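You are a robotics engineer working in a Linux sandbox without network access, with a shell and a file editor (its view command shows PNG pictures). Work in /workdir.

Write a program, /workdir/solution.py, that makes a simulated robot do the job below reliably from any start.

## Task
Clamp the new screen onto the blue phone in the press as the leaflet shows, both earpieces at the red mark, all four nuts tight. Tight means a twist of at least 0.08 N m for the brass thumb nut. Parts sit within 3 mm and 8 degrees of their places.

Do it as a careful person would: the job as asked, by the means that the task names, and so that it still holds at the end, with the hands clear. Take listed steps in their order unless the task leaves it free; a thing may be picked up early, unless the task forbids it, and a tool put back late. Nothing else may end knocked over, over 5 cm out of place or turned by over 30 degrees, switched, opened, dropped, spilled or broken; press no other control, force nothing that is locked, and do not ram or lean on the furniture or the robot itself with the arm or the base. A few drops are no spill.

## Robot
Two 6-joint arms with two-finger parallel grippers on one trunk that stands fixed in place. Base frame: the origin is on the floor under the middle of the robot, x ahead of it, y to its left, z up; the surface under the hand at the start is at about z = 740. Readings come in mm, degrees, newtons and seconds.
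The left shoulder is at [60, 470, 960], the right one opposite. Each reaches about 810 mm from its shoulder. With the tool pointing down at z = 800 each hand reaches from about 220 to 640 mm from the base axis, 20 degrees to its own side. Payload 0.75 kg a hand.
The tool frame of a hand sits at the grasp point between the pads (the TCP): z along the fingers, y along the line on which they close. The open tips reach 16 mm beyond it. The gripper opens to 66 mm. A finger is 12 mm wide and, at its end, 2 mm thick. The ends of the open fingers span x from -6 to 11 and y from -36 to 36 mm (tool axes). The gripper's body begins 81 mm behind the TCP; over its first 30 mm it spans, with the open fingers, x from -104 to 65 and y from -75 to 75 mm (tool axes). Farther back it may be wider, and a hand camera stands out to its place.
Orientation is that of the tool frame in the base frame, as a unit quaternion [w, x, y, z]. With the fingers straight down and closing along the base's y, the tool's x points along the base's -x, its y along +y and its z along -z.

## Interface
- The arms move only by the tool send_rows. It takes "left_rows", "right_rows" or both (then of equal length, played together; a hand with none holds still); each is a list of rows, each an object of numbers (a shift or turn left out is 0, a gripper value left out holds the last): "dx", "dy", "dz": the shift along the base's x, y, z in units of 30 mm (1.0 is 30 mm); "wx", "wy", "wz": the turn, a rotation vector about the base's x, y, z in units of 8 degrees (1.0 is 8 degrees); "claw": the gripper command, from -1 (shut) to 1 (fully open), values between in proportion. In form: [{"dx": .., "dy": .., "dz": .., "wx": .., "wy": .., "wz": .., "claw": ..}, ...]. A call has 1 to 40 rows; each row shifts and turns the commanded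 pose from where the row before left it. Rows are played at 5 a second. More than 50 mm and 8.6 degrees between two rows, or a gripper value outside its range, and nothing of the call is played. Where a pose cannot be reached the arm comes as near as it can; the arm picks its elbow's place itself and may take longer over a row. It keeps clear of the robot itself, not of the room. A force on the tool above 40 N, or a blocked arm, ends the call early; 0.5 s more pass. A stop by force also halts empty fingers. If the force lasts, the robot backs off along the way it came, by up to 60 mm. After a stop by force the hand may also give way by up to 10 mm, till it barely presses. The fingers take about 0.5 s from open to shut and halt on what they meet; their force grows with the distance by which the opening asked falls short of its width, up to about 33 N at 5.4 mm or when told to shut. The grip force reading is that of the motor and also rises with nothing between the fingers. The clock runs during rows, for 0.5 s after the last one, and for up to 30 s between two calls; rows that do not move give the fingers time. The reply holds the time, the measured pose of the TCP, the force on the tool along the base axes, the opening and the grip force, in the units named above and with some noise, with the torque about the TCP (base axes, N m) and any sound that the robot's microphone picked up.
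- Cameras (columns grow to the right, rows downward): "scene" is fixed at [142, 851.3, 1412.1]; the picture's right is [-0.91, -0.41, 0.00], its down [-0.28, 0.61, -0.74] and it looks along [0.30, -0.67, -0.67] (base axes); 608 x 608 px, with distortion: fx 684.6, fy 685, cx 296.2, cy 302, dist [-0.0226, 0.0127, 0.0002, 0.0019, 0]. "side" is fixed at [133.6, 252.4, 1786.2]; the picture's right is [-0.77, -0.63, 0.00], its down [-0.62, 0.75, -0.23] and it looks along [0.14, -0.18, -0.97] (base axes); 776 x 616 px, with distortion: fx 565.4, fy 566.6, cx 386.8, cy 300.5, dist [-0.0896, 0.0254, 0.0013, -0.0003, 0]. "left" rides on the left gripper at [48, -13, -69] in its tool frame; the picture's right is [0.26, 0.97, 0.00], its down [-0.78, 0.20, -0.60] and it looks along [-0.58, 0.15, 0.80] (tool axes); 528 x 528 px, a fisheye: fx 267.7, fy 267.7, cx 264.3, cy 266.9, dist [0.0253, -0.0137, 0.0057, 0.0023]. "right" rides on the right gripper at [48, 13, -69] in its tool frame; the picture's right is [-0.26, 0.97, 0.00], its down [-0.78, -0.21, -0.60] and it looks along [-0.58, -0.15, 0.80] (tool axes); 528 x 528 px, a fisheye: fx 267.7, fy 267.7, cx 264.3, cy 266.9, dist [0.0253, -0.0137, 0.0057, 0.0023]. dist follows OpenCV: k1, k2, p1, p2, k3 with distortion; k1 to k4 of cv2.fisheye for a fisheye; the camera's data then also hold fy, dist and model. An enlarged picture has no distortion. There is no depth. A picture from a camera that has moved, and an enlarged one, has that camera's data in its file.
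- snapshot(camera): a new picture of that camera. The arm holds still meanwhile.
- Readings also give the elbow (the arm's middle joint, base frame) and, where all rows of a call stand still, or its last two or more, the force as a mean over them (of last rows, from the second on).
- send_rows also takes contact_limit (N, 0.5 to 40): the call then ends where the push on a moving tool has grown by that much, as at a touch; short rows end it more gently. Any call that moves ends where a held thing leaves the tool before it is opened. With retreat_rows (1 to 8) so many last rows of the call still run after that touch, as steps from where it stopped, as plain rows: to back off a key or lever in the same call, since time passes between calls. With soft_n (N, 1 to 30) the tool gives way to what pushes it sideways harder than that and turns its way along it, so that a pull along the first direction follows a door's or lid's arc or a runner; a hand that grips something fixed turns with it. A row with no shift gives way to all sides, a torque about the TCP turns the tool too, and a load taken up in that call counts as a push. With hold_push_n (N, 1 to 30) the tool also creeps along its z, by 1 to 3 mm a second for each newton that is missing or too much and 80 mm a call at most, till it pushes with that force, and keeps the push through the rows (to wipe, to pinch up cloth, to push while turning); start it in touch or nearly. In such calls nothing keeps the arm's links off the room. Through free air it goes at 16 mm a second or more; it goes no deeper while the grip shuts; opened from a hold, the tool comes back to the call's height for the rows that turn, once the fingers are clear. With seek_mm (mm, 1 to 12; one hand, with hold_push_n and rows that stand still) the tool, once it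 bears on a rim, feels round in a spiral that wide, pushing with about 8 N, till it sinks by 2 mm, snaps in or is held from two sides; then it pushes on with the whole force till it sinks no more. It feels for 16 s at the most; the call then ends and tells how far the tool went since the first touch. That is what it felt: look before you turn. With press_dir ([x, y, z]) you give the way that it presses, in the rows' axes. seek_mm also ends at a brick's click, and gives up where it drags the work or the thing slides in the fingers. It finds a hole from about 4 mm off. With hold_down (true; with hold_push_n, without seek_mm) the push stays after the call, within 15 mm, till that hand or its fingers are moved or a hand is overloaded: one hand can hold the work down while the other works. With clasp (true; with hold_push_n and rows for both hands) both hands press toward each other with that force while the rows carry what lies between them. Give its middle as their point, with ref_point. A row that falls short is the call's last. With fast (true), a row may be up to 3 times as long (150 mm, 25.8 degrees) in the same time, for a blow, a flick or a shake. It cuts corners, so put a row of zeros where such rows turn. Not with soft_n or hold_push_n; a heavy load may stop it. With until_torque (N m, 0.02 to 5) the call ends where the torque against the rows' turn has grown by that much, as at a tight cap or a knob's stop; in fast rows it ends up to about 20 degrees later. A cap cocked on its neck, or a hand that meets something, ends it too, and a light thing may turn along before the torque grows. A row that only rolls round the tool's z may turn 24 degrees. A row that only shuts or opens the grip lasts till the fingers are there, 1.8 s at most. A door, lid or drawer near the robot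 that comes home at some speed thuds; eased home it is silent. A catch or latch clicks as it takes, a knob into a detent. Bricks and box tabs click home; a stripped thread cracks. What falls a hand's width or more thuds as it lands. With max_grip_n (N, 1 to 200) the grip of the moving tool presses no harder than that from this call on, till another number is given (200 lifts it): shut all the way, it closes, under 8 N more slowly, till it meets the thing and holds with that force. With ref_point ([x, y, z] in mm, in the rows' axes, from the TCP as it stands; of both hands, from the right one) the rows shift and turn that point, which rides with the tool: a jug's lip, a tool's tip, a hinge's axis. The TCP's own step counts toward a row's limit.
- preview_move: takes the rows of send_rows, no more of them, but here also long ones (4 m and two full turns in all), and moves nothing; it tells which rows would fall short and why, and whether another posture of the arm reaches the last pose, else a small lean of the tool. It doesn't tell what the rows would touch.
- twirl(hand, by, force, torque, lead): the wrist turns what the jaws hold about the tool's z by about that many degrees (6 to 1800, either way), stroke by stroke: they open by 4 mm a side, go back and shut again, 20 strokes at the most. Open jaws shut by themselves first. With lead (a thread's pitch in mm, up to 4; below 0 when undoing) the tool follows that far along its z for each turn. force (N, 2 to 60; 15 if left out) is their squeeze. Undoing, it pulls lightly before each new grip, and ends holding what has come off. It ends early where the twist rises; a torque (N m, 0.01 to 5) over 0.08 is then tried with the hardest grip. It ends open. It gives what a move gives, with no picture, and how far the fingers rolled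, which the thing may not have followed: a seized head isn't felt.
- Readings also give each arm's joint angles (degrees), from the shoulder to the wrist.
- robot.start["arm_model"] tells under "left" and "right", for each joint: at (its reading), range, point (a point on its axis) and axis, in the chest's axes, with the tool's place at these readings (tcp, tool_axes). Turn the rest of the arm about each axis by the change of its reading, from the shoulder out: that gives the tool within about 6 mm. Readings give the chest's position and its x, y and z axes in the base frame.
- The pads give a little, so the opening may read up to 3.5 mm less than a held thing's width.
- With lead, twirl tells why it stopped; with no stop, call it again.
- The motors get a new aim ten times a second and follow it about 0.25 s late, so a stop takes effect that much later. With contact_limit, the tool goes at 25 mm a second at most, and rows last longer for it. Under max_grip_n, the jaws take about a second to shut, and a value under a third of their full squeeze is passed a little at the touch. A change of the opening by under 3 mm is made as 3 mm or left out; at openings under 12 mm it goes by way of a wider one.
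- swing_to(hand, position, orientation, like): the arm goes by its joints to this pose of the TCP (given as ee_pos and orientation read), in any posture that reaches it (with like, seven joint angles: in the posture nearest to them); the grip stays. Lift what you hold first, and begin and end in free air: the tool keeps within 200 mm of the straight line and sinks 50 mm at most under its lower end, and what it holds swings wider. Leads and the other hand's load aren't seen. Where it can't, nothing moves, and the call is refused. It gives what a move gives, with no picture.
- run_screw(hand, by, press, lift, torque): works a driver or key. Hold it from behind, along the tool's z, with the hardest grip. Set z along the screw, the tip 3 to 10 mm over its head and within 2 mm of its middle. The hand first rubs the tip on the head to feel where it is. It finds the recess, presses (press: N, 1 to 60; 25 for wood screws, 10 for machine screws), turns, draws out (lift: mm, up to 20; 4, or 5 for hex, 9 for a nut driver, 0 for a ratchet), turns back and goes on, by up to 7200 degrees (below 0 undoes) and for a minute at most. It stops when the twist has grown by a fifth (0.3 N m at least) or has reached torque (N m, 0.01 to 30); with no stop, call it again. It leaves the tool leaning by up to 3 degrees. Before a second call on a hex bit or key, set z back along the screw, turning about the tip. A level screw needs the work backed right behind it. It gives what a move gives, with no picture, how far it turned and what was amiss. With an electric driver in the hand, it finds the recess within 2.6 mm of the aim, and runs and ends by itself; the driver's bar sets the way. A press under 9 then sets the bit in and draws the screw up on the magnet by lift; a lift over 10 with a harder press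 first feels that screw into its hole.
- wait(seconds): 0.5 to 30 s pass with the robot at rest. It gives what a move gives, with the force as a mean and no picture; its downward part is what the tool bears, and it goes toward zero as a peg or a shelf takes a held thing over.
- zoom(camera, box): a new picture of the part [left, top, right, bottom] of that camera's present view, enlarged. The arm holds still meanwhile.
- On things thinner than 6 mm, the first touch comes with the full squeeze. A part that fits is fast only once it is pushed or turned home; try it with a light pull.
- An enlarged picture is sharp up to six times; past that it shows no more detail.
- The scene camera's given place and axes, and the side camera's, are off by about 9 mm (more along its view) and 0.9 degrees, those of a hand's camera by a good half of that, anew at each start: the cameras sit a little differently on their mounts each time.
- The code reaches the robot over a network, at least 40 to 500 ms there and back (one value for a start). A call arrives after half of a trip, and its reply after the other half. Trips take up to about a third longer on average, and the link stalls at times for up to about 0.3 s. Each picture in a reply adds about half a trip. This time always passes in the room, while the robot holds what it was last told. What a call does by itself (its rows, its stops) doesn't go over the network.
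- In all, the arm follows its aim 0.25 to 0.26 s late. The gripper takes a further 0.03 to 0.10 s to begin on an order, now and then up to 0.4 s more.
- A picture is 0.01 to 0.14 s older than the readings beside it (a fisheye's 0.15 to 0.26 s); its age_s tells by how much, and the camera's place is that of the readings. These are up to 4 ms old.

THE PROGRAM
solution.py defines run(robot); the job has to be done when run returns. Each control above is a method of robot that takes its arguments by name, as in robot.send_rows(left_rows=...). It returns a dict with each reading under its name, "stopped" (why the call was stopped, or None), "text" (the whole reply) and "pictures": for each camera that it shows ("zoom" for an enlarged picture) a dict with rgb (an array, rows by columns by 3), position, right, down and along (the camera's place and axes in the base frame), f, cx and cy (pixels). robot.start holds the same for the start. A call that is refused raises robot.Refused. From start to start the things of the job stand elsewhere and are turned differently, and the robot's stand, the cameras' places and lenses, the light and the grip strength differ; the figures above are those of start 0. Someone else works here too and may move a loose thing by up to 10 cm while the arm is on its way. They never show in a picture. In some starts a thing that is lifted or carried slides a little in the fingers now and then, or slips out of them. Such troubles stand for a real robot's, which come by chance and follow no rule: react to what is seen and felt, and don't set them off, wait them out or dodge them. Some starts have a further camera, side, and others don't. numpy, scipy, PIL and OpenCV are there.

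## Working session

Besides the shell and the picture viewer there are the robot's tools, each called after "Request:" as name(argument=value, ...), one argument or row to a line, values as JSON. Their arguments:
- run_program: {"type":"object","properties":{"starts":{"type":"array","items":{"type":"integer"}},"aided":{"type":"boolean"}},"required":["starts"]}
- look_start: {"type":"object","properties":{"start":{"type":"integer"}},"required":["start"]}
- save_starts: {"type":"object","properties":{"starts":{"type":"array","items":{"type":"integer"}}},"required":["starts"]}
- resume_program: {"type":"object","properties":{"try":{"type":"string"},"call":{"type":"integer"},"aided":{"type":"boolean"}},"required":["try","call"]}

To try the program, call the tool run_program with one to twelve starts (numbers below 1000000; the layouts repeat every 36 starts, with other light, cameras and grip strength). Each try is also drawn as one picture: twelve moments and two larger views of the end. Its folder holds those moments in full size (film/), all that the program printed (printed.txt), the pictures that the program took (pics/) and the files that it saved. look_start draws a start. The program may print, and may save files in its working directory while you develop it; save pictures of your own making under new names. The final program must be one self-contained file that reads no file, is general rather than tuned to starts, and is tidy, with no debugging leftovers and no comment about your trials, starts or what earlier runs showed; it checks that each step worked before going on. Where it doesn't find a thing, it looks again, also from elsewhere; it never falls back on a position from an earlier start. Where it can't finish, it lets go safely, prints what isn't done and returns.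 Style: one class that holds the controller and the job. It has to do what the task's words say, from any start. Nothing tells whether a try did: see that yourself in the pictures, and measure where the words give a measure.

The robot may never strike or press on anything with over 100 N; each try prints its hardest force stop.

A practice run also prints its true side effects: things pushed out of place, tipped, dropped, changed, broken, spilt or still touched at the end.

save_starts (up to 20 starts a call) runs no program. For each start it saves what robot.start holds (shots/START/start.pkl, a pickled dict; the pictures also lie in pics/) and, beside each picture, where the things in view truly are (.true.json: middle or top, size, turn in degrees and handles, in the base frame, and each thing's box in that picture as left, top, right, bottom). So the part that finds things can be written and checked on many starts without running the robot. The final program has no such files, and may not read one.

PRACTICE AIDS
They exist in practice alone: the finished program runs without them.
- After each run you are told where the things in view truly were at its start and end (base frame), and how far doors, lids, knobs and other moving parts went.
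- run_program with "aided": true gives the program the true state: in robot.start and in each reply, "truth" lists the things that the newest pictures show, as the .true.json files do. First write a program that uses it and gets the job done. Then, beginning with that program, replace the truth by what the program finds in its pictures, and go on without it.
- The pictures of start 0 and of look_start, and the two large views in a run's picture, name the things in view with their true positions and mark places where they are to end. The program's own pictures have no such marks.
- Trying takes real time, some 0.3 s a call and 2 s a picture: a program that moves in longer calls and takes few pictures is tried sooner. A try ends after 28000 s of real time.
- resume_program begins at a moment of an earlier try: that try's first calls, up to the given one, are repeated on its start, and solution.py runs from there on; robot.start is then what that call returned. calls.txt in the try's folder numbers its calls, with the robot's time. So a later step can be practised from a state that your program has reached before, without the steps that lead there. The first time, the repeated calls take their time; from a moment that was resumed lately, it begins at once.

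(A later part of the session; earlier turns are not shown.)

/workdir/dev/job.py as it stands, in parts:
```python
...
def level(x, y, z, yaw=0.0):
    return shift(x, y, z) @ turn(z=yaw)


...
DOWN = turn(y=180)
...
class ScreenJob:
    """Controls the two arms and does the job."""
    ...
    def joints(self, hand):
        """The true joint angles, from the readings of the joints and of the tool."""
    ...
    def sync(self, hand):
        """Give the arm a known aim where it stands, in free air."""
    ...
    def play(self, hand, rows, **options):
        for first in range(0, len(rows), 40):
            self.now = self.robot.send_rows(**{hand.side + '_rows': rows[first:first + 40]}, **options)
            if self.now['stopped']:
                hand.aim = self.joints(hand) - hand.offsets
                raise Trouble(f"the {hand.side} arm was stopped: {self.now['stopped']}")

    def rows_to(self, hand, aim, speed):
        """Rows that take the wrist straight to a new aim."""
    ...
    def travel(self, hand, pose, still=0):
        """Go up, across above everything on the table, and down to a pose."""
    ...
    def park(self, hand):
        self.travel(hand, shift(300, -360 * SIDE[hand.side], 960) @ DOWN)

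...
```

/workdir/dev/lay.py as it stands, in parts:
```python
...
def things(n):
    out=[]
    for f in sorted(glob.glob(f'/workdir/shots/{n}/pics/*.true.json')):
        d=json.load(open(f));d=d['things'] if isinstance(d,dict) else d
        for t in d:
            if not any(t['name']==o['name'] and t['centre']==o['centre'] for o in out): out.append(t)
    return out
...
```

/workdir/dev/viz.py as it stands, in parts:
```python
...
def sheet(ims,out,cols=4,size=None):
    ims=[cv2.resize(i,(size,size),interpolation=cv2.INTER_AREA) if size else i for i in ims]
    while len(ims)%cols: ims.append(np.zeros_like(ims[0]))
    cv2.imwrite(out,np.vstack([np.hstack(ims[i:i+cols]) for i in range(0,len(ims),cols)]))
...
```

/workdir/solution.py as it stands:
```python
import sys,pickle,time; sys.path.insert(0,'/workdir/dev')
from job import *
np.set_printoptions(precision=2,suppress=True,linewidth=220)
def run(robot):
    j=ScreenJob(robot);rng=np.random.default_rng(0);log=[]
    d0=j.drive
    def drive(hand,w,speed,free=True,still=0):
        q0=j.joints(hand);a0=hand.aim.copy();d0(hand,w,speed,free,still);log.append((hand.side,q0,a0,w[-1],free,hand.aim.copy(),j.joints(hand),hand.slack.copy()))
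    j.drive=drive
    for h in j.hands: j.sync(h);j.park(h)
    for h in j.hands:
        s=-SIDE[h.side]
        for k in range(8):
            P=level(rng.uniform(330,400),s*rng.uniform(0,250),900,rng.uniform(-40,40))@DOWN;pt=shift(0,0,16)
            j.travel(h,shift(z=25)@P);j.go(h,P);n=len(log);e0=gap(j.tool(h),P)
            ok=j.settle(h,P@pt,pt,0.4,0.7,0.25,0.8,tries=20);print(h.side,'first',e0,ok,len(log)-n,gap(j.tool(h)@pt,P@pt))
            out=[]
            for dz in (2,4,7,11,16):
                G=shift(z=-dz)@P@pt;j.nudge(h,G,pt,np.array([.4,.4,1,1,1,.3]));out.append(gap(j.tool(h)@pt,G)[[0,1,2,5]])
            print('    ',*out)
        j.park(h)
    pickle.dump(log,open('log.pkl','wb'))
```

View /workdir/start0/pics/000_scene.png

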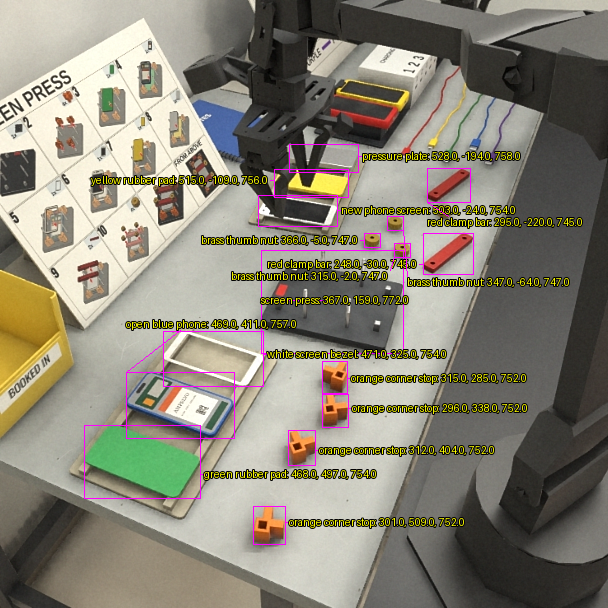

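```bash
cd /workdir; cat dev/lay.py; cat /tmp/k6.py; cat /tmp/c1.py; cat dev/viz.py; ls runs/006_start10 runs/006_start10/pics | head -80; cat shots/0/pics/*scene.true.json | head -c 5000
```

```text
import json,glob,numpy as np,cv2,sys
def things(n):
    out=[]
    for f in sorted(glob.glob(f'/workdir/shots/{n}/pics/*.true.json')):
        d=json.load(open(f));d=d['things'] if isinstance(d,dict) else d
        for t in d:
            if not any(t['name']==o['name'] and t['centre']==o['centre'] for o in out): out.append(t)
    return out
if __name__=='__main__':
    ims=[]
    for n in range(18):
        im=np.full((330,480,3),255,np.uint8);f=lambda p:(int(240-p[1]*0.42),int(330-(p[0]-0)*0.42))
        for s in(470,-470): cv2.circle(im,f((60,s)),int(595*.42),(200,200,200),1)
        for t in things(n):
            c={'screen press':(0,0,0),'orange':(0,140,255),'green':(0,180,0),'open blue':(255,0,0),'white':(150,150,150),'new':(80,80,80),'yellow':(0,220,220),'pressure':(150,100,100),'red':(0,0,255),'brass':(0,120,150)}
            col=[v for k,v in c.items() if t['name'].startswith(k)];col=col[0] if col else (255,0,255)
            a=np.radians(t['yaw']);R=np.array([[np.cos(a),-np.sin(a)],[np.sin(a),np.cos(a)]]);h=np.array(t['size'][:2])/2
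            P=np.array([f(t['centre'][:2]+R@(h*k)) for k in[(1,1),(1,-1),(-1,-1),(-1,1)]]);cv2.polylines(im,[P],True,col,1,cv2.LINE_AA)
            if t['name'][:3] in('scr','ope','new'): cv2.circle(im,f(t['centre'][:2]+R@(h*(0,.8))),3,col,-1)
        cv2.putText(im,str(n),(5,20),0,.7,(0,0,0),2);cv2.drawMarker(im,f((380,0)),(255,0,255),0,8);ims.append(im)
    cv2.imwrite('/tmp/a.png',np.vstack([np.hstack(ims[i:i+4]+[np.full_like(im,255)]*(4-len(ims[i:i+4]))) for i in range(0,18,4)]))
import sys; sys.path.insert(0,'/workdir/dev')
from geo import *
import lib0
from scipy.optimize import least_squares
D=pickle.load(open('/tmp/k1.pkl','rb'));out={}
for run,R in D.items():
  for h in('left','right'):
    V=[v for v in R if v['h']==h]
    for v in V:
        v['qq']=lib0.ik(h,v['M']);v['qq']+=360*np.round((v['q']-v['qq'])/360);v['mount']=inv(v['M'])@v['C']
    mount=shift(47.8,12.68*lib0.SIDE[h],-69.05)@(turn(-31.12,-23.97,72.44) if h=='left' else turn(-25.67,-33.37,100.83))
    def res(x):
        out=[]
        for v in V:
            C=lib0.fk(h,v['qq']+x[:6])@mount@untwist(x[6:12])
            W=v['W']@untwist(x[12:18])
            out.append(twist(inv(v['obs'])@inv(C)@W))
        return np.array(out)
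    pri=np.r_[1.5,1,1,3,3,3,4,4,10,.5,.5,.5,1,1,1,.2,.2,.5]
    s=least_squares(lambda x:np.r_[(res(x)/[.25,.25,.3,.2,.2,.1]).ravel(),x/pri],np.zeros(18),loss='soft_l1')
    x=s.x;sd=np.sqrt(np.diag(np.linalg.inv(s.jac.T@s.jac)))
    print(run,h,'rms',res(x).std(0),'\n  ',x,'\n  ',sd);out[run,h]=(x[:6],mount@untwist(x[6:12]))
pickle.dump(out,open('/tmp/cal.pkl','wb'))
L=pickle.load(open('runs/006_start10/log.pkl','rb'));ims=[]
for h in('left','right'):
  for c in ('1.0','0.0','-1.0'):
    e=[e for e in L if e['tag']==h[0]+'fz'+c][0];p=e['pic'];w=e['r'][h+'_width']/2
    im=cv2.resize(((p['rgb'][:,:,::-1]/255.)**0.5*255).astype(np.uint8),None,fx=1.25,fy=1.25,interpolation=cv2.INTER_CUBIC);Ci=inv(out['005_start10',h][1])
    for s in(-1,1):
        for x_,col in((-6,(255,0,0)),(0,(0,255,0)),(6,(0,0,255))):
            for z in (16,11,6,0,-10):
                u=(project(p,carry(Ci,[x_,s*w,z]))+.5)*1.25-.5;cv2.circle(im,(int(u[0]*16),int(u[1]*16)),30,col,-1,cv2.LINE_AA,4)
    ims.append(im)
sheet(ims,'/tmp/a.png',3)
run,h='005_start12','right'
V=[v for v in D[run] if v['h']==h]
pri=np.r_[1.5,1,1,3,3,3,4,4,10,.5,.5,.5,1,1,1,.2,.2,.5]
for v,r in zip(V,res(x)): print(v['q'],r,round(v['share'],2),np.linalg.norm(v['obs'][:3,3]).round())
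import sys,pickle; sys.path.insert(0,'/workdir/dev')
from job import *
from plot import *
np.set_printoptions(precision=2,suppress=True,linewidth=220)
L=pickle.load(open(sys.argv[1],'rb'));ims=[];ims2=[];ims3=[]
for j in range(6):
    R=[]
    for side,q0,a0,w,free,a1,q1,sl in L:
        fr=np.broadcast_to(free,6)
        if np.abs(w-q0).max()<4: R.append((fr[j],w[j]-q0[j],q1[j]-q0[j],(a1-ScreenJob.sag(w)-q0)[j],(a1-ScreenJob.sag(w)-q1)[j],side=='left'))
    R=np.array(R,float);m=R[:,0]>0
    print(j,'free n',m.sum(),'err sd',(R[m,2]-R[m,1]).std(),'held sd',R[~m,2].std())
    ims.append(plot([(R[m,1],R[m,2])],title=f'want/got {j}',w=300,h=300))
    l=R[:,5]>0
    ims2.append(plot([(R[m&l,3],R[m&l,2]),(R[m&~l,3],R[m&~l,2])],title=f'lead before/got {j}',w=300,h=300))
    ims3.append(plot([(R[m&l,2],R[m&l,4]),(R[m&~l,2],R[m&~l,4])],title=f'got/lag after {j}',w=300,h=300))
grid(ims+ims2+ims3,'/tmp/a.png',6)
from core import *
def draw(pic,shape,pose,others=(),k=2,res=None,idx=0,im=None):
    if im is None: im=cv2.resize(pic['rgb'][:,:,::-1],None,fx=k,fy=k,interpolation=cv2.INTER_CUBIC)
    rim=outline(shape,pose,others)
    if not len(rim.points): return im
    f=find_edges(pic,rim,pose,0.6)
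    for p,m,s,n,sc in zip(f.px,f.miss,f.strength,f.normal,f.scale):
        q=(p+0.5)*k-0.5
        if not(0<=q[0]<im.shape[1] and 0<=q[1]<im.shape[0]):continue
        cv2.circle(im,(int(q[0]*16),int(q[1]*16)),18,(0,255,0) if s>0.3 and abs(m)<max(0.9,0.5*sc) else (255,0,255),-1,cv2.LINE_AA,4)
    return im
def sheet(ims,out,cols=4,size=None):
    ims=[cv2.resize(i,(size,size),interpolation=cv2.INTER_AREA) if size else i for i in ims]
    while len(ims)%cols: ims.append(np.zeros_like(ims[0]))
    cv2.imwrite(out,np.vstack([np.hstack(ims[i:i+cols]) for i in range(0,len(ims),cols)]))
def label(im,t):
    cv2.putText(im,t,(5,22),0,0.7,(0,255,255),2);return im
def whiteof(pic):
    a=pic['rgb'][20:200,100:430].reshape(-1,3).astype(float);m=a.mean(1);c=np.ptp(a,axis=1)/(m+1)
    ok=(m>np.percentile(m,60)*0.8)&(c<0.22)&(m<235)
    return np.median(a[ok],0)
runs/006_start10:
calls.txt
film
film.png
log.pkl
mv.pkl
pics
printed.txt
solution.py
truth.pkl

runs/006_start10/pics:
000_left.json
000_left.png
000_right.json
000_right.png
000_scene.json
000_scene.png
000_side.json
000_side.png
006_left.json
006_left.png
007_zoom.json
007_zoom.png
008_zoom.json
008_zoom.png
009_zoom.json
009_zoom.png
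010_zoom.json
010_zoom.png
011_zoom.json
011_zoom.png
016_left.json
016_left.png
017_zoom.json
017_zoom.png
018_zoom.json
018_zoom.png
019_zoom.json
019_zoom.png
020_zoom.json
020_zoom.png
021_zoom.json
021_zoom.png
026_left.json
026_left.png
027_zoom.json
027_zoom.png
028_zoom.json
028_zoom.png
029_zoom.json
029_zoom.png
030_zoom.json
030_zoom.png
031_zoom.json
031_zoom.png
036_left.json
036_left.png
037_zoom.json
037_zoom.png
038_zoom.json
038_zoom.png
039_zoom.json
039_zoom.png
040_zoom.json
040_zoom.png
041_zoom.json
041_zoom.png
046_left.json
046_left.png
047_zoom.json
047_zoom.png
048_zoom.json
048_zoom.png
049_zoom.json
049_zoom.png
050_zoom.json
050_zoom.png
051_zoom.json
051_zoom.png
{"time_s": 0.0, "things": [{"name": "screen press", "centre": [367.0, 159.0, 772.0], "size": [136.0, 176.0, 65.0], "yaw": -83.0, "tilt": 0, "foot_top_z": [740.0, 805.0], "box": [261, 250, 403, 353]}, {"name": "orange corner stop", "centre": [312.0, 404.0, 752.0], "size": [30.0, 30.0, 24.0], "yaw": 45.0, "tilt": 0, "foot_top_z": [740.0, 764.0], "box": [288, 430, 315, 465]}, {"name": "orange corner stop", "centre": [301.0, 509.0, 752.0], "size": [30.0, 30.0, 24.0], "yaw": 17.0, "tilt": 0, "foot_top_z": [740.0, 764.0], "box": [253, 506, 285, 544]}, {"name": "orange corner stop", "centre": [296.0, 338.0, 752.0], "size": [30.0, 30.0, 24.0], "yaw": 31.0, "tilt": 0, "foot_top_z": [740.0, 764.0], "box": [322, 394, 348, 427]}, {"name": "orange corner stop", "centre": [315.0, 285.0, 752.0], "size": [30.0, 30.0, 24.0], "yaw": 89.0, "tilt": 0, "foot_top_z": [740.0, 764.0], "box": [322, 361, 347, 393]}, {"name": "green rubber pad", "centre": [468.0, 497.0, 754.0], "size": [58.0, 123.0, 3.0], "yaw": -89.0, "tilt": 0, "foot_top_z": [753.0, 756.0], "box": [84, 425, 200, 498]}, {"name": "open blue phone",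 "centre": [469.0, 411.0, 757.0], "size": [58.0, 123.0, 8.0], "yaw": -89.0, "tilt": 0, "foot_top_z": [753.0, 760.0], "box": [126, 372, 234, 438]}, {"name": "white screen bezel", "centre": [471.0, 325.0, 754.0], "size": [58.0, 123.0, 2.0], "yaw": -89.0, "tilt": 0, "foot_top_z": [753.0, 755.0], "box": [163, 331, 263, 386]}, {"name": "new phone screen", "centre": [503.0, -24.0, 754.0], "size": [58.0, 123.0, 3.0], "yaw": -82.0, "tilt": 0, "foot_top_z": [753.0, 756.0], "box": [258, 195, 337, 226]}, {"name": "yellow rubber pad", "centre": [515.0, -109.0, 756.0], "size": [58.0, 123.0, 6.0], "yaw": -82.0, "tilt": 0, "foot_top_z": [753.0, 759.0], "box": [274, 169, 348, 197]}, {"name": "pressure plate", "centre": [528.0, -194.0, 758.0], "size": [58.0, 123.0, 10.0], "yaw": -82.0, "tilt": 0, "foot_top_z": [753.0, 763.0], "box": [289, 144, 358, 172]}, {"name": "red clamp bar", "centre": [248.0, -30.0, 745.0], "size": [112.0, 20.0, 10.0], "yaw": -110.0, "tilt": 0, "foot_top_z": [740.0, 750.0], "box": [423, 233, 473, 274]}, {"name": "red clamp bar", "centre": [295.0, -220.0, 745.0], "size": [112.0, 20.0, 10.0], "yaw": -108.0, "tilt": 0, "foot_top_z": [740.0, 750.0], "box": [427, 168, 470, 202]}, {"name": "brass thumb nut", "centre": [315.0, -2.0, 747.0], "size": [24.0, 24.0, 14.0], "yaw": -62.0, "tilt": 0, "foot_top_z": [740.0, 754.0], "box": [394, 243, 410, 257]}, {"name": "brass thumb nut", "centre": [366.0, -5.0, 747.0], "size": [24.0, 24.0, 14.0], "yaw": -130.0, "tilt": 0, "foot_top_z": [740.0, 754.0], "box": [364, 233, 380, 247]}, {"name": "brass thumb nut", "centre": [347.0, -64.0, 747.0], "size": [24.0, 24.0, 14.0], "yaw": 68.0, "tilt": 0, "foot_top_z": [740.0, 754.0], "box": [387, 216, 403, 230]}]}
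```

```bash
cd /workdir; python3 dev/lay.py; python3 - <<'E'
import sys; sys.path.insert(0,'dev')
from lay import *
for n in range(18):
    T=things(n)
    p=[t for t in T if t['name']=='screen press'][0]
    c=np.array(p['centre'][:2])
    print(n,p['centre'][:2],p['yaw'],[round(np.hypot(*(c-[60,s]))) for s in(470,-470)], [(t['name'][:8],round(np.hypot(*(np.array(t['centre'][:2])-[60,470]))),round(np.hypot(*(np.array(t['centre'][:2])-[60,-470])))) for t in T if t['size'][1]==123])
E
```

```text
0 [367.0, 159.0] -83.0 [437, 700] [('green ru', 409, 1050), ('open blu', 413, 971), ('white sc', 436, 895), ('new phon', 664, 629), ('yellow r', 736, 581), ('pressure', 812, 543)]
1 [465.0, 55.0] 88.0 [580, 663] [('green ru', 483, 962), ('open blu', 521, 896), ('white sc', 568, 834), ('new phon', 728, 603), ('yellow r', 804, 566), ('pressure', 881, 540)]
2 [486.0, 38.0] -92.0 [607, 663] [('green ru', 500, 977), ('open blu', 503, 895), ('white sc', 519, 813), ('new phon', 752, 614), ('yellow r', 812, 558), ('pressure', 877, 510)]
3 [559.0, 93.0] -97.0 [625, 752] [('green ru', 575, 1067), ('open blu', 570, 987), ('white sc', 576, 907), ('new phon', 720, 660), ('yellow r', 784, 608), ('pressure', 851, 564)]
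4 [472.0, 53.0] -99.0 [586, 666] [('green ru', 459, 958), ('open blu', 466, 875), ('white sc', 490, 794), ('new phon', 763, 632), ('yellow r', 831, 590), ('pressure', 903, 558)]
5 [504.0, -5.0] -88.0 [650, 643] [('green ru', 559, 976), ('open blu', 590, 909), ('white sc', 631, 845), ('new phon', 833, 616), ('yellow r', 889, 563), ('pressure', 950, 520)]
6 [533.0, 53.0] -90.0 [631, 705] [('green ru', 568, 1004), ('open blu', 597, 939), ('white sc', 636, 876), ('new phon', 785, 659), ('yellow r', 840, 602), ('pressure', 899, 554)]
7 [473.0, -2.0] -93.0 [627, 624] [('green ru', 526, 933), ('open blu', 528, 849), ('white sc', 544, 765), ('new phon', 822, 574), ('yellow r', 883, 524), ('pressure', 948, 483)]
8 [465.0, -4.0] -97.0 [623, 617] [('green ru', 397, 872), ('open blu', 449, 805), ('white sc', 511, 740), ('new phon', 807, 582), ('yellow r', 874, 538), ('pressure', 943, 505)]
9 [484.0, 107.0] -86.0 [558, 716] [('green ru', 515, 1047), ('open blu', 531, 976), ('white sc', 562, 907), ('new phon', 730, 604), ('yellow r', 790, 543), ('pressure', 854, 490)]
10 [419.0, 52.0] -88.0 [551, 634] [('green ru', 465, 942), ('open blu', 490, 866), ('white sc', 528, 791), ('new phon', 736, 587), ('yellow r', 808, 542), ('pressure', 883, 508)]
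11 [437.0, 53.0] -94.0 [562, 645] [('green ru', 476, 950), ('open blu', 503, 876), ('white sc', 542, 805), ('new phon', 740, 600), ('yellow r', 805, 547), ('pressure', 875, 504)]
12 [433.0, 15.0] -89.0 [588, 612] [('green ru', 431, 897), ('open blu', 479, 829), ('white sc', 536, 765), ('new phon', 748, 507), ('yellow r', 830, 480), ('pressure', 913, 468)]
13 [538.0, -17.0] -91.0 [682, 659] [('green ru', 544, 931), ('open blu', 594, 876), ('white sc', 652, 827), ('new phon', 849, 640), ('yellow r', 899, 583), ('pressure', 954, 534)]
14 [530.0, 48.0] -82.0 [632, 699] [('green ru', 533, 988), ('open blu', 545, 911), ('white sc', 571, 834), ('new phon', 806, 670), ('yellow r', 860, 615), ('pressure', 919, 569)]
15 [444.0, 63.0] -87.0 [560, 657] [('green ru', 429, 958), ('open blu', 464, 887), ('white sc', 511, 820), ('new phon', 741, 632), ('yellow r', 802, 575), ('pressure', 866, 527)]
16 [501.0, 110.0] -87.0 [569, 729] [('green ru', 465, 1016), ('open blu', 483, 942), ('white sc', 515, 870), ('new phon', 692, 599), ('yellow r', 762, 546), ('pressure', 835, 503)]
17 [540.0, 141.0] -93.0 [582, 777] [('green ru', 575, 1110), ('open blu', 570, 1033), ('white sc', 578, 957), ('new phon', 711, 671), ('yellow r', 762, 606), ('pressure', 819, 546)]
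```

View /tmp/a.png

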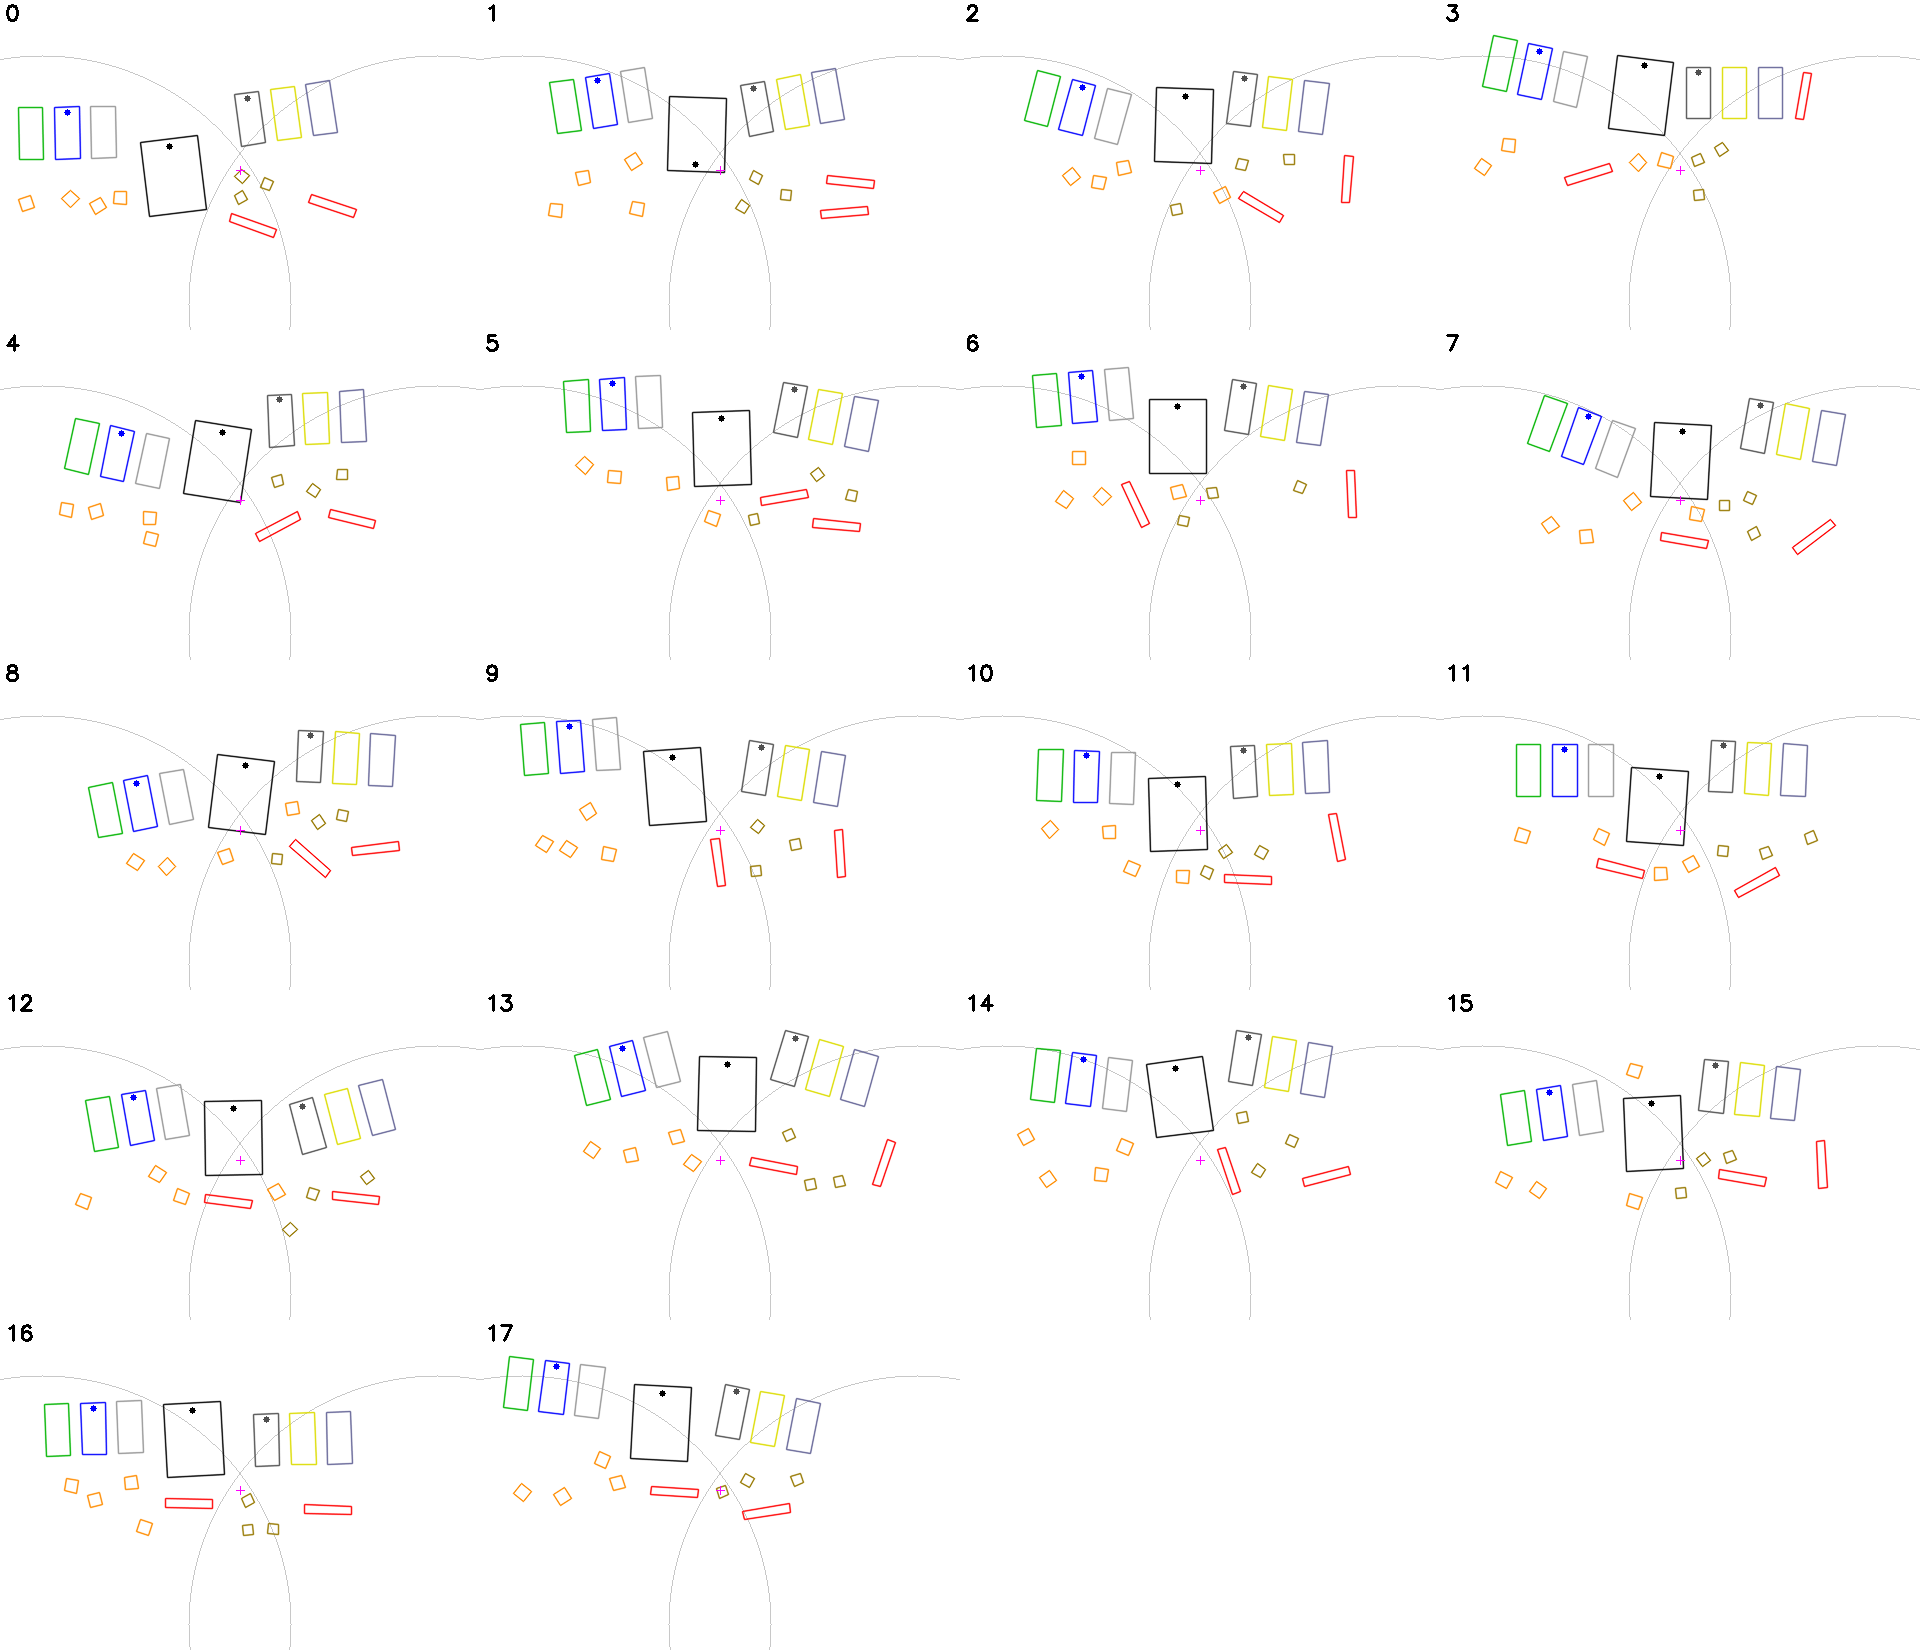

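```bash
cd /workdir; cat dev/p2.py; echo ------; cat dev/p3.py; echo -----; cat dev/geo.py; echo ----; cat /tmp/k1.py; cat dev/plot.py; cat runs/006_start10/pics/007_zoom.json
```

```text
import sys; sys.path.insert(0,'/workdir/dev');sys.path.insert(0,'/tmp')
from geo import *
S=[(-1,-1),(-1,1),(1,-1),(1,1)]
def press(g):
    px,py,pz,sx,sy,sz,r0,r1,rw,hw,pw,pr,cr,ch=g
    sh=[solid(layers((rect(87,hw-1,cr-1),0),(rect(88,hw,cr),-1),(rect(88,hw,cr),-12)),-BRIGHT,floor=-2,step=3),mark(rect((r1-r0)/2,rw,2,((r0+r1)/2,0)),0.2,RED,step=2)]
    for a,b in S:
        sh.append(solid(layers((rect(pw-1,pw-1,0,(a*px,b*py)),pz),(rect(pw,pw,0,(a*px,b*py)),pz-1)),BRIGHT*1,0.5,step=1))
        sh.append(solid(layers((disc(pr-ch,(a*sx,b*sy)),sz),(disc(pr,(a*sx,b*sy)),sz-ch),(disc(pr,(a*sx,b*sy)),0)),BRIGHT*1,0.5,floor=32,step=1))
    return sh
g=np.array([70.6,37.7,13.6,30.2,44.3,51,72.5,85,12.2,68,4,3,6,1])
V=load('006_start10','press');W=shift(419,52,752)@turn(z=2)
for v in V:
    G=inv(given_pose(v['pics'][0]))@W;v['pose']=fit(v['pics'][:1],press(g),G,[15,15,15,5,5,5],spans=(15,12,9,6,4,3,2,1.2,0.8,0.6)).pose
    v['fish']=v['pics'][0];v['pics']=v['pics'][1:]
g=refine(press,g,V,list(range(14)),iters=4)
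for v in V:
    r=fit([v['fish']],press(g),v['pose'],[5,5,5,3,3,3]);print(twist(inv(v['pose'])@r.pose),twist(r.pose@inv(v['pose'])))
sheet([draw(p,press(g),v['pose'],k=1) for v in V[:3] for p in v['pics'][1:5]],'/tmp/a.png')
------
import sys; sys.path.insert(0,'/workdir/dev')
from geo import *
def box(x0,x1,y0,y1): return rect((x1-x0)/2,(y1-y0)/2,0,((x0+x1)/2,(y0+y1)/2))
def stop(g):
    hub,hole,a0,a1,al,H=g
    pr=lambda r:solid(layers((r,0),(r,H)),WARM,floor=5,step=1)
    return [pr(rect(hub,hub)),pr(box(0,al,a0,a1)),pr(box(a0,a1,0,al)),mark(rect(hole,hole),H,-WARM,0.5,step=1)]
def bar(g):
    hl,hw,H,cr,hx,hr=g
    return [solid(layers((rect(hl,hw,cr),0),(rect(hl,hw,cr),H)),RED,floor=3)]+[mark(disc(hr,(s*hx,0)),H,-RED,step=1) for s in(-1,1)]
def nut(g):
    R,H,r=g
    return [solid(layers((disc(R,n=36),0),(disc(R,n=36),H)),WARM,floor=4,step=1),mark(disc(r),H,-WARM,step=0.7)]
def init(v,sh,offs):
    t=v['e']['thing'];best=None
    for O in offs:
      for dx in(-8,0,8):
        for dy in(-8,0,8):
          W=shift(t['centre'][0]+dx,t['centre'][1]+dy,t['foot_top_z'][0])@turn(z=t['yaw']-3)@O;G=inv(given_pose(v['pics'][0]))@W
          r=fit(v['pics'][:1],sh,G,[10,10,4,1,1,5],spans=(8,6,4,3,2))
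          if r and (best is None or r.hits>best.hits): best=r;bo=O
    v['pose']=fit(v['pics'],sh,best.pose,[5,5,5,3,3,3]).pose;print(v['tag'],twist(bo),best.share,twist(given_pose(v['pics'][0])@v['pose']))
ims=[]
g=np.array([7.5,4.5,0,8,22.5,24]);V=load('006_start10','stop')
for v in V: init(v,stop(g),[turn(z=a)@shift(-7.5,-7.5) for a in(0,90,180,270)])
g=refine(stop,g,V,[1,2,3,4,0],iters=4);ims+=[draw(v['pics'][1],stop(g),v['pose'],k=1) for v in V[:4]]
g=np.array([11.7,14,3.3]);V=load('006_start10','nut')
for v in V: init(v,nut(g),[np.eye(4)])
g=refine(nut,g,V,[2]);ims+=[draw(v['pics'][1],nut(g),v['pose'],k=1) for v in V[:4]]
g=np.array([56,10,10,2,44,4]);V=load('006_start10','bar')
for v in V: init(v,bar(g),[np.eye(4)])
g=refine(bar,g,V,[1,3,4,5]);ims+=[draw(v['pics'][1],bar(g),v['pose'],k=1) for v in V[:4]]
sheet(ims,'/tmp/a.png')
-----
from viz import *
import pickle
from scipy.spatial import cKDTree
np.set_printoptions(precision=2,suppress=True,linewidth=220)
def refine(make,g,views,free,spread=(5,5,5,3,3,3),iters=3,others=lambda v:(),prior=None):
    """views: dict(pics=[...],pose=..)"""
    g=np.array(g,float)
    for it in range(iters):
        sh=make(g);H=np.zeros((len(free),)*2);b=np.zeros(len(free));shs=[];tot=[]
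        for k in free:
            g2=g.copy();g2[k]+=0.05;shs.append(make(g2))
        for v in views:
            r=fit(v['pics'],sh,v['pose'],v.get('spread',spread),others(v),spans=(1.5,1,0.8,0.6))
            if r is None: continue
            v['pose']=r.pose;v['r']=r;eye=inv(r.pose)[:3,3];D=np.zeros((len(r.rim.points),len(free)))
            for j,s2 in enumerate(shs):
                for o in np.unique(r.rim.owner):
                    body=s2[o];st,fl=body.step,body.floor;body.step=0.25;body.floor=-1e9;P,A,O=silhouette(body,eye);body.step=st;body.floor=fl;m=r.rim.owner==o
                    d=np.linalg.norm(r.rim.points[m][:,None]-P[None],axis=2)+2*(1-r.rim.out[m]@O.T);i=d.argmin(1)
                    D[m,j]=np.clip(((P[i]-r.rim.points[m])*r.rim.out[m]).sum(1)/0.05,-2,2)
            D=np.tile(D,(len(v['pics']),1))*r.scale[:,None];A=r.rows;w=r.w
            C=(D.T*w)@A;Hi=np.linalg.inv(r.info);H+=(D.T*w)@D-C@Hi@C.T;b+=(D.T*w)@r.rest-C@Hi@((A.T*w)@r.rest)*1
            tot.append(np.sqrt((w*(r.rest/r.scale)**2).sum()/w.sum()))
        d=np.linalg.solve(H+np.eye(len(free))*1,b);g[free]+=d
        print(g,'rms %.3f'%np.mean(tot))
    print('sd',np.sqrt(np.diag(np.linalg.inv(H+np.eye(len(free))))))
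    return g
def load(run,pre):
    L=pickle.load(open(f'/workdir/runs/{run}/log.pkl','rb'));V={}
    for e in L:
        if e['tag'].startswith(pre):
            key=e['tag'].split('z')[0] if not e['tag'].startswith('bezel') else e['tag'][:7]
            if key not in V: V[key]=dict(pics=[],white=whiteof(e['pic']),e=e,tag=key)
            V[key]['pics'].append(prepare(e['pic'],V[key]['white']))
    return list(V.values())
----
import sys; sys.path.insert(0,'/workdir/dev')
from geo import *
from shapes import *
import lib0
out={}
for run in ('005_start10','005_start12'):
    L=pickle.load(open(f'/workdir/runs/{run}/log.pkl','rb'));t=pickle.load(open(f'/workdir/runs/{run}/truth.pkl','rb'))[0]
    W=shift(t['centre'][0],t['centre'][1],752)@turn(z=t['yaw']+90);R=[];ims=[]
    for e in L:
        p=prepare(e['pic'],whiteof(e['pic']));best=None
        G=inv(given_pose(p))@W
        for dx,dy in [(0,0),(12,0),(-12,0),(0,12),(0,-12),(20,20),(-20,20),(20,-20),(-20,-20)]:
            r=fit([p],PRESS,G@shift(dx,dy),[15,15,15,5,5,5],spans=(15,12,9,6,4,3,2,1.2,0.8,0.6))
            if r and (best is None or r.hits>best.hits): best=r
            if best and best.share>0.7: break
        r=fit([p],PRESS,best.pose,[15,15,15,5,5,5],spans=(1.2,0.8,0.6))
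        h=e['h'];M=lib0.pose(e['r'],h)
        print(e['tag'],round(r.share,2),twist(inv(W)@given_pose(p)@r.pose),np.sqrt(np.diag(np.linalg.inv(r.info))))
        R.append(dict(h=h,q=lib0.qread(e['r'],h),M=M,C=given_pose(p),obs=r.pose,info=r.info,share=r.share,cmd=e['cmd'][h],W=W))
    out[run]=R
pickle.dump(out,open('/tmp/k1.pkl','wb'))
import numpy as np,cv2
COL=[(200,0,0),(0,0,220),(0,150,0),(0,140,220),(160,0,160),(120,120,0)]
def plot(series,w=330,h=260,title='',line=False):
    im=np.full((h,w,3),255,np.uint8);X=np.concatenate([s[0] for s in series]);Y=np.concatenate([s[1] for s in series])
    x0,x1,y0,y1=X.min(),X.max()+1e-6,Y.min(),Y.max()+1e-6
    f=lambda x,y:(int(45+(x-x0)/(x1-x0)*(w-55)),int(h-22-(y-y0)/(y1-y0)*(h-42)))
    def ticks(a,b):
        s=10**np.floor(np.log10((b-a)/3));s*=[1,2,5,10][np.searchsorted([1.5,3.5,7.5],(b-a)/3/s)];return np.arange(np.ceil(a/s),np.floor(b/s)+1)*s
    for t in ticks(x0,x1): cv2.line(im,f(t,y0),f(t,y1),(220,)*3);cv2.putText(im,'%g'%t,(f(t,y0)[0]-10,h-6),0,0.38,(0,0,0))
    for t in ticks(y0,y1): cv2.line(im,f(x0,t),f(x1,t),(220,)*3);cv2.putText(im,'%.4g'%t,(2,f(x0,t)[1]+4),0,0.38,(0,0,0))
    for k,(x,y) in enumerate(series):
        P=[f(a,b) for a,b in zip(x,y)]
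        for p in P: cv2.circle(im,p,2,COL[k%6],-1)
        if line:
            for a,b in zip(P,P[1:]): cv2.line(im,a,b,COL[k%6],1,cv2.LINE_AA)
    cv2.putText(im,title,(50,13),0,0.45,(0,0,0));return im
def grid(ims,out,cols):
    while len(ims)%cols: ims.append(np.full_like(ims[0],255))
    cv2.imwrite(out,np.vstack([np.hstack(ims[i:i+cols]) for i in range(0,len(ims),cols)]))
{"position": [319.8, 39.9, 923.3], "right": [-0.255, 0.9668, -0.0131], "down": [0.7722, 0.2118, 0.5989], "along": [0.5819, 0.1427, -0.8007], "f": 224.2, "cx": 245.9, "cy": 323.2, "age_s": 0.201}
```

```bash
cd /workdir; cat runs/005_start10/solution.py; python3 - <<'E'
import sys,glob,cv2; sys.path.insert(0,'dev')
from viz import sheet
F=sorted(glob.glob('runs/005_start10/pics/*.png'))
print(len(F),F[:12])
sheet([cv2.imread(f) for f in F[4:52:6]],'/tmp/a.png',4,400)
E
```

```text
import sys; sys.path.insert(0,'/workdir/dev')
from lib0 import *
def run(robot):
    x=Y(robot);rng=np.random.default_rng(1)
    tr=robot.start['truth'];tr=tr['things'] if isinstance(tr,dict) else tr
    pickle.dump(tr,open('truth.pkl','wb'))
    P=np.array([t['centre'] for t in tr if t['name']=='screen press'][0]);P[2]=752
    x.to('right',down([300,-400,1000]))
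    for h in ('left','right'):
        s=-SIDE[h];n=0
        x.to(h,down([P[0]-90,P[1]+s*70,920]))
        while n<26:
            yaw=rng.uniform(-180,180) if n%2 else rng.uniform(-60,60)
            d=rng.uniform(-30,110);z=rng.uniform(850,930)
            p=P+Rz(yaw)@[-d,rng.uniform(-60,60),0];p[2]=z
            M=T(Rz(rng.uniform(-180,180))@Ry(rng.uniform(0,18)));a=Rot.from_matrix(M[:3,:3]).apply([0,0,1]);ax=np.cross([0,0,1],a)
            M=down(p,yaw);M[:3,:3]=Rot.from_rotvec(ax).as_matrix()@M[:3,:3]
            q=ik(h,M)
            if q is None or (q<LO+4).any() or (q>HI-2).any() or q[2]<30 or p[0]>P[0]+30:continue
            qm=(q+x.q[h])/2
            if fk(h,qm)[2,3]<850: continue
            x.goq(h,q,still=3);x.snap(h,f'{h}{n}');n+=1
        # dead band
        for M in (down([400,s*60,880]),down([330,s*300,880])):
            x.to(h,M);q0=x.q[h].copy()
            for j in range(6):
                for d in (2,1.8,1.6,1.4,1.2,1.0,0.8,0.6,0,-2,0):
                    q=q0.copy();q[j]+=d*(1 if j<3 else 2);x.goq(h,q,still=0)
            for i in range(10): x.goq(h,q0,still=0)
        x.to(h,down([300,s*400,1000]))
    x.save()
56 ['runs/005_start10/pics/000_left.png', 'runs/005_start10/pics/000_right.png', 'runs/005_start10/pics/000_scene.png', 'runs/005_start10/pics/000_side.png', 'runs/005_start10/pics/005_left.png', 'runs/005_start10/pics/008_left.png', 'runs/005_start10/pics/010_left.png', 'runs/005_start10/pics/013_left.png', 'runs/005_start10/pics/016_left.png', 'runs/005_start10/pics/018_left.png', 'runs/005_start10/pics/021_left.png', 'runs/005_start10/pics/024_left.png']
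```

View /tmp/a.png

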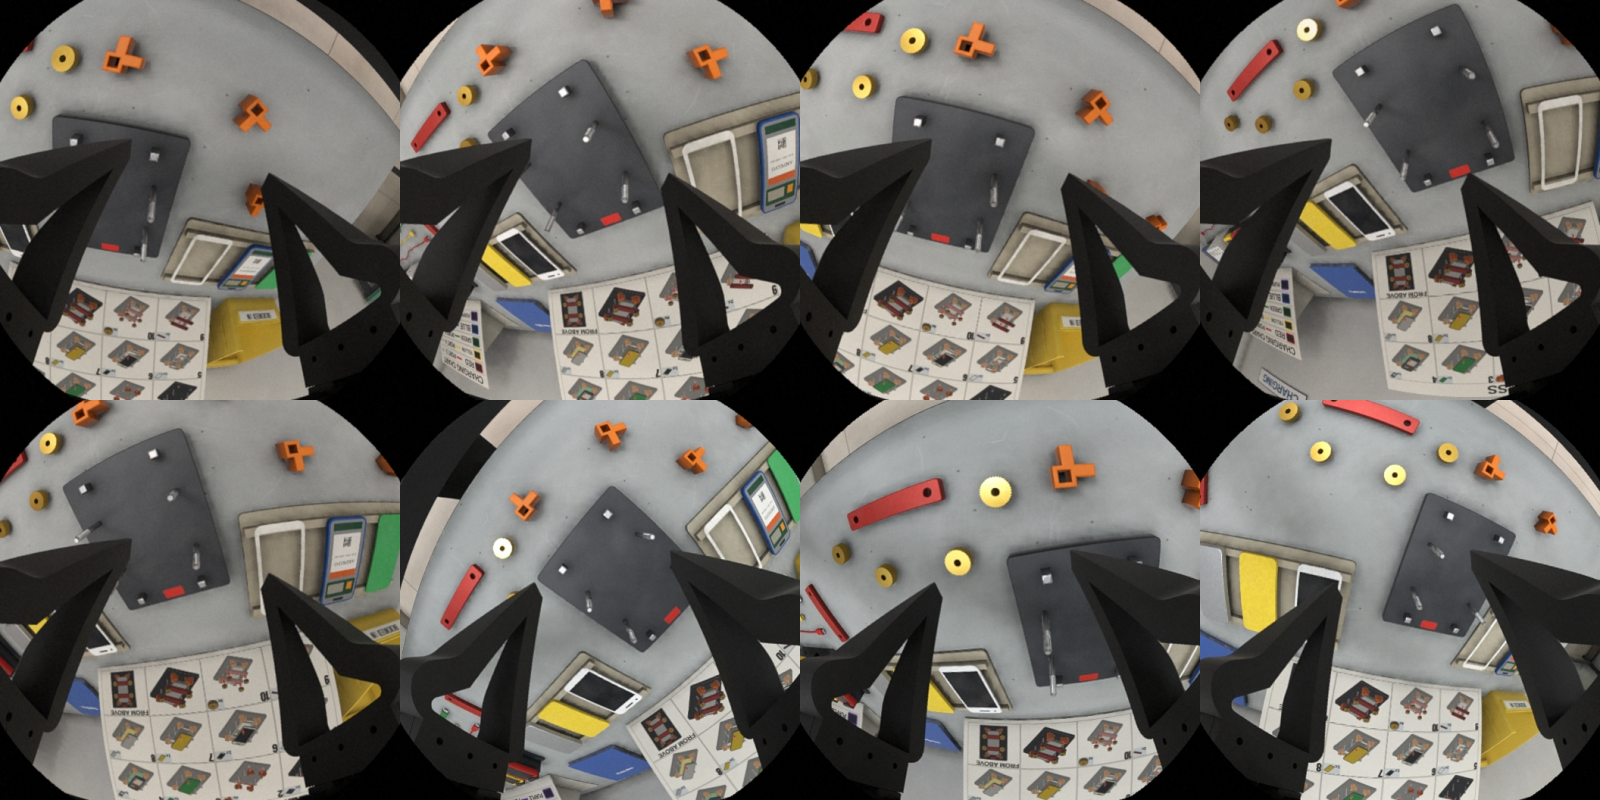

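```bash
cd /workdir; cat > solution.py <<'E'
import sys,pickle,time; sys.path.insert(0,'/workdir/dev')
from job import *
np.set_printoptions(precision=2,suppress=True,linewidth=220)
def run(robot):
    j=ScreenJob(robot);rng=np.random.default_rng(0);log=[]
    for h in j.hands: j.sync(h);j.park(h)
    h=j.hands[0]
    P=level(380,30,860,0)@DOWN;j.travel(h,P);a0=h.aim.copy()
    def aims(A,tag,still=0):
        rows=[]
        for a in A: rows+=j.rows_to(h,a,40)
        j.play(h,rows+[{}]*still)
        log.append((tag,h.aim.copy(),j.joints(h),np.r_[j.now['left_force'],j.now['left_moment']]))
    for k in range(6):
        e=np.eye(6)[k]
        for d in list(np.arange(0,1.81,0.1))+list(np.arange(1.7,-0.9,-0.1)):
            aims([a0+e*d*(1 if k!=1 else -1.4)],('ramp',k))
        for up,n in((1.2,1),(2,1),(2,3)):
            for t in range(8):
                c=a0+e*rng.uniform(-.5,.5);s=1 if k!=1 else -1;u=up+(k==1)*1.5+(k==2)*.5
                aims([c+s*e*u]+[c+s*e*u*(1-i/n) for i in range(1,n+1)],('run',k,up,n))
        aims([a0],('back',))
    pickle.dump(log,open('log.pkl','wb'))
E
```

```text
(no output)
```

Request:
run_program(
  starts=[10],
  aided=true,
)

```text
start 10: the program ran to its end; ended at 428 s after 425 calls; force stops 0; side effects: none; picture: runs/010_start10/film.png
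truly, at the start (base frame, mm): screen press middle [419.0, 52.0, 772.0], turned -88.0 degrees; orange corner stop middle [289.0, 162.0, 752.0], turned 157.0 degrees; orange corner stop middle [376.0, 216.0, 752.0], turned -177.0 degrees; orange corner stop middle [270.0, 41.0, 752.0], turned -91.0 degrees; orange corner stop middle [383.0, 357.0, 752.0], turned -140.0 degrees; green rubber pad middle [511.0, 357.0, 754.0], turned -92.0 degrees; open blue phone middle [508.0, 271.0, 757.0], turned -92.0 degrees; white screen bezel middle [504.0, 185.0, 754.0], turned -92.0 degrees; new phone screen middle [520.0, -105.0, 754.0], turned -87.0 degrees; yellow rubber pad middle [525.0, -191.0, 756.0], turned -87.0 degrees; pressure plate middle [530.0, -277.0, 758.0], turned -87.0 degrees; red clamp bar middle [263.0, -114.0, 745.0], turned -93.0 degrees; red clamp bar middle [364.0, -326.0, 745.0], turned 11.0 degrees; brass thumb nut middle [280.0, -16.0, 747.0], turned -24.0 degrees; brass thumb nut middle [330.0, -60.0, 747.0], turned -145.0 degrees; brass thumb nut middle [328.0, -147.0, 747.0], turned 61.0 degrees
truly, at the end (base frame, mm): screen press middle [419.0, 52.0, 772.0], turned -88.0 degrees; orange corner stop middle [289.0, 162.0, 752.0], turned 157.0 degrees; orange corner stop middle [376.0, 216.0, 752.0], turned -177.0 degrees; orange corner stop middle [270.0, 41.0, 752.0], turned -91.0 degrees; orange corner stop middle [383.0, 357.0, 752.0], turned -140.0 degrees; green rubber pad middle [511.0, 357.0, 754.0], turned -92.0 degrees; open blue phone middle [508.0, 271.0, 757.0], turned -92.0 degrees; white screen bezel middle [504.0, 185.0, 754.0], turned -92.0 degrees; new phone screen middle [520.0, -105.0, 754.0], turned -87.0 degrees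; yellow rubber pad middle [525.0, -191.0, 756.0], turned -87.0 degrees; pressure plate middle [530.0, -277.0, 758.0], turned -87.0 degrees; red clamp bar middle [263.0, -114.0, 745.0], turned -93.0 degrees; red clamp bar middle [364.0, -326.0, 745.0], turned 11.0 degrees; brass thumb nut middle [280.0, -16.0, 747.0], turned -24.0 degrees; brass thumb nut middle [330.0, -60.0, 747.0], turned -145.0 degrees; brass thumb nut middle [328.0, -147.0, 747.0], turned 61.0 degrees
```

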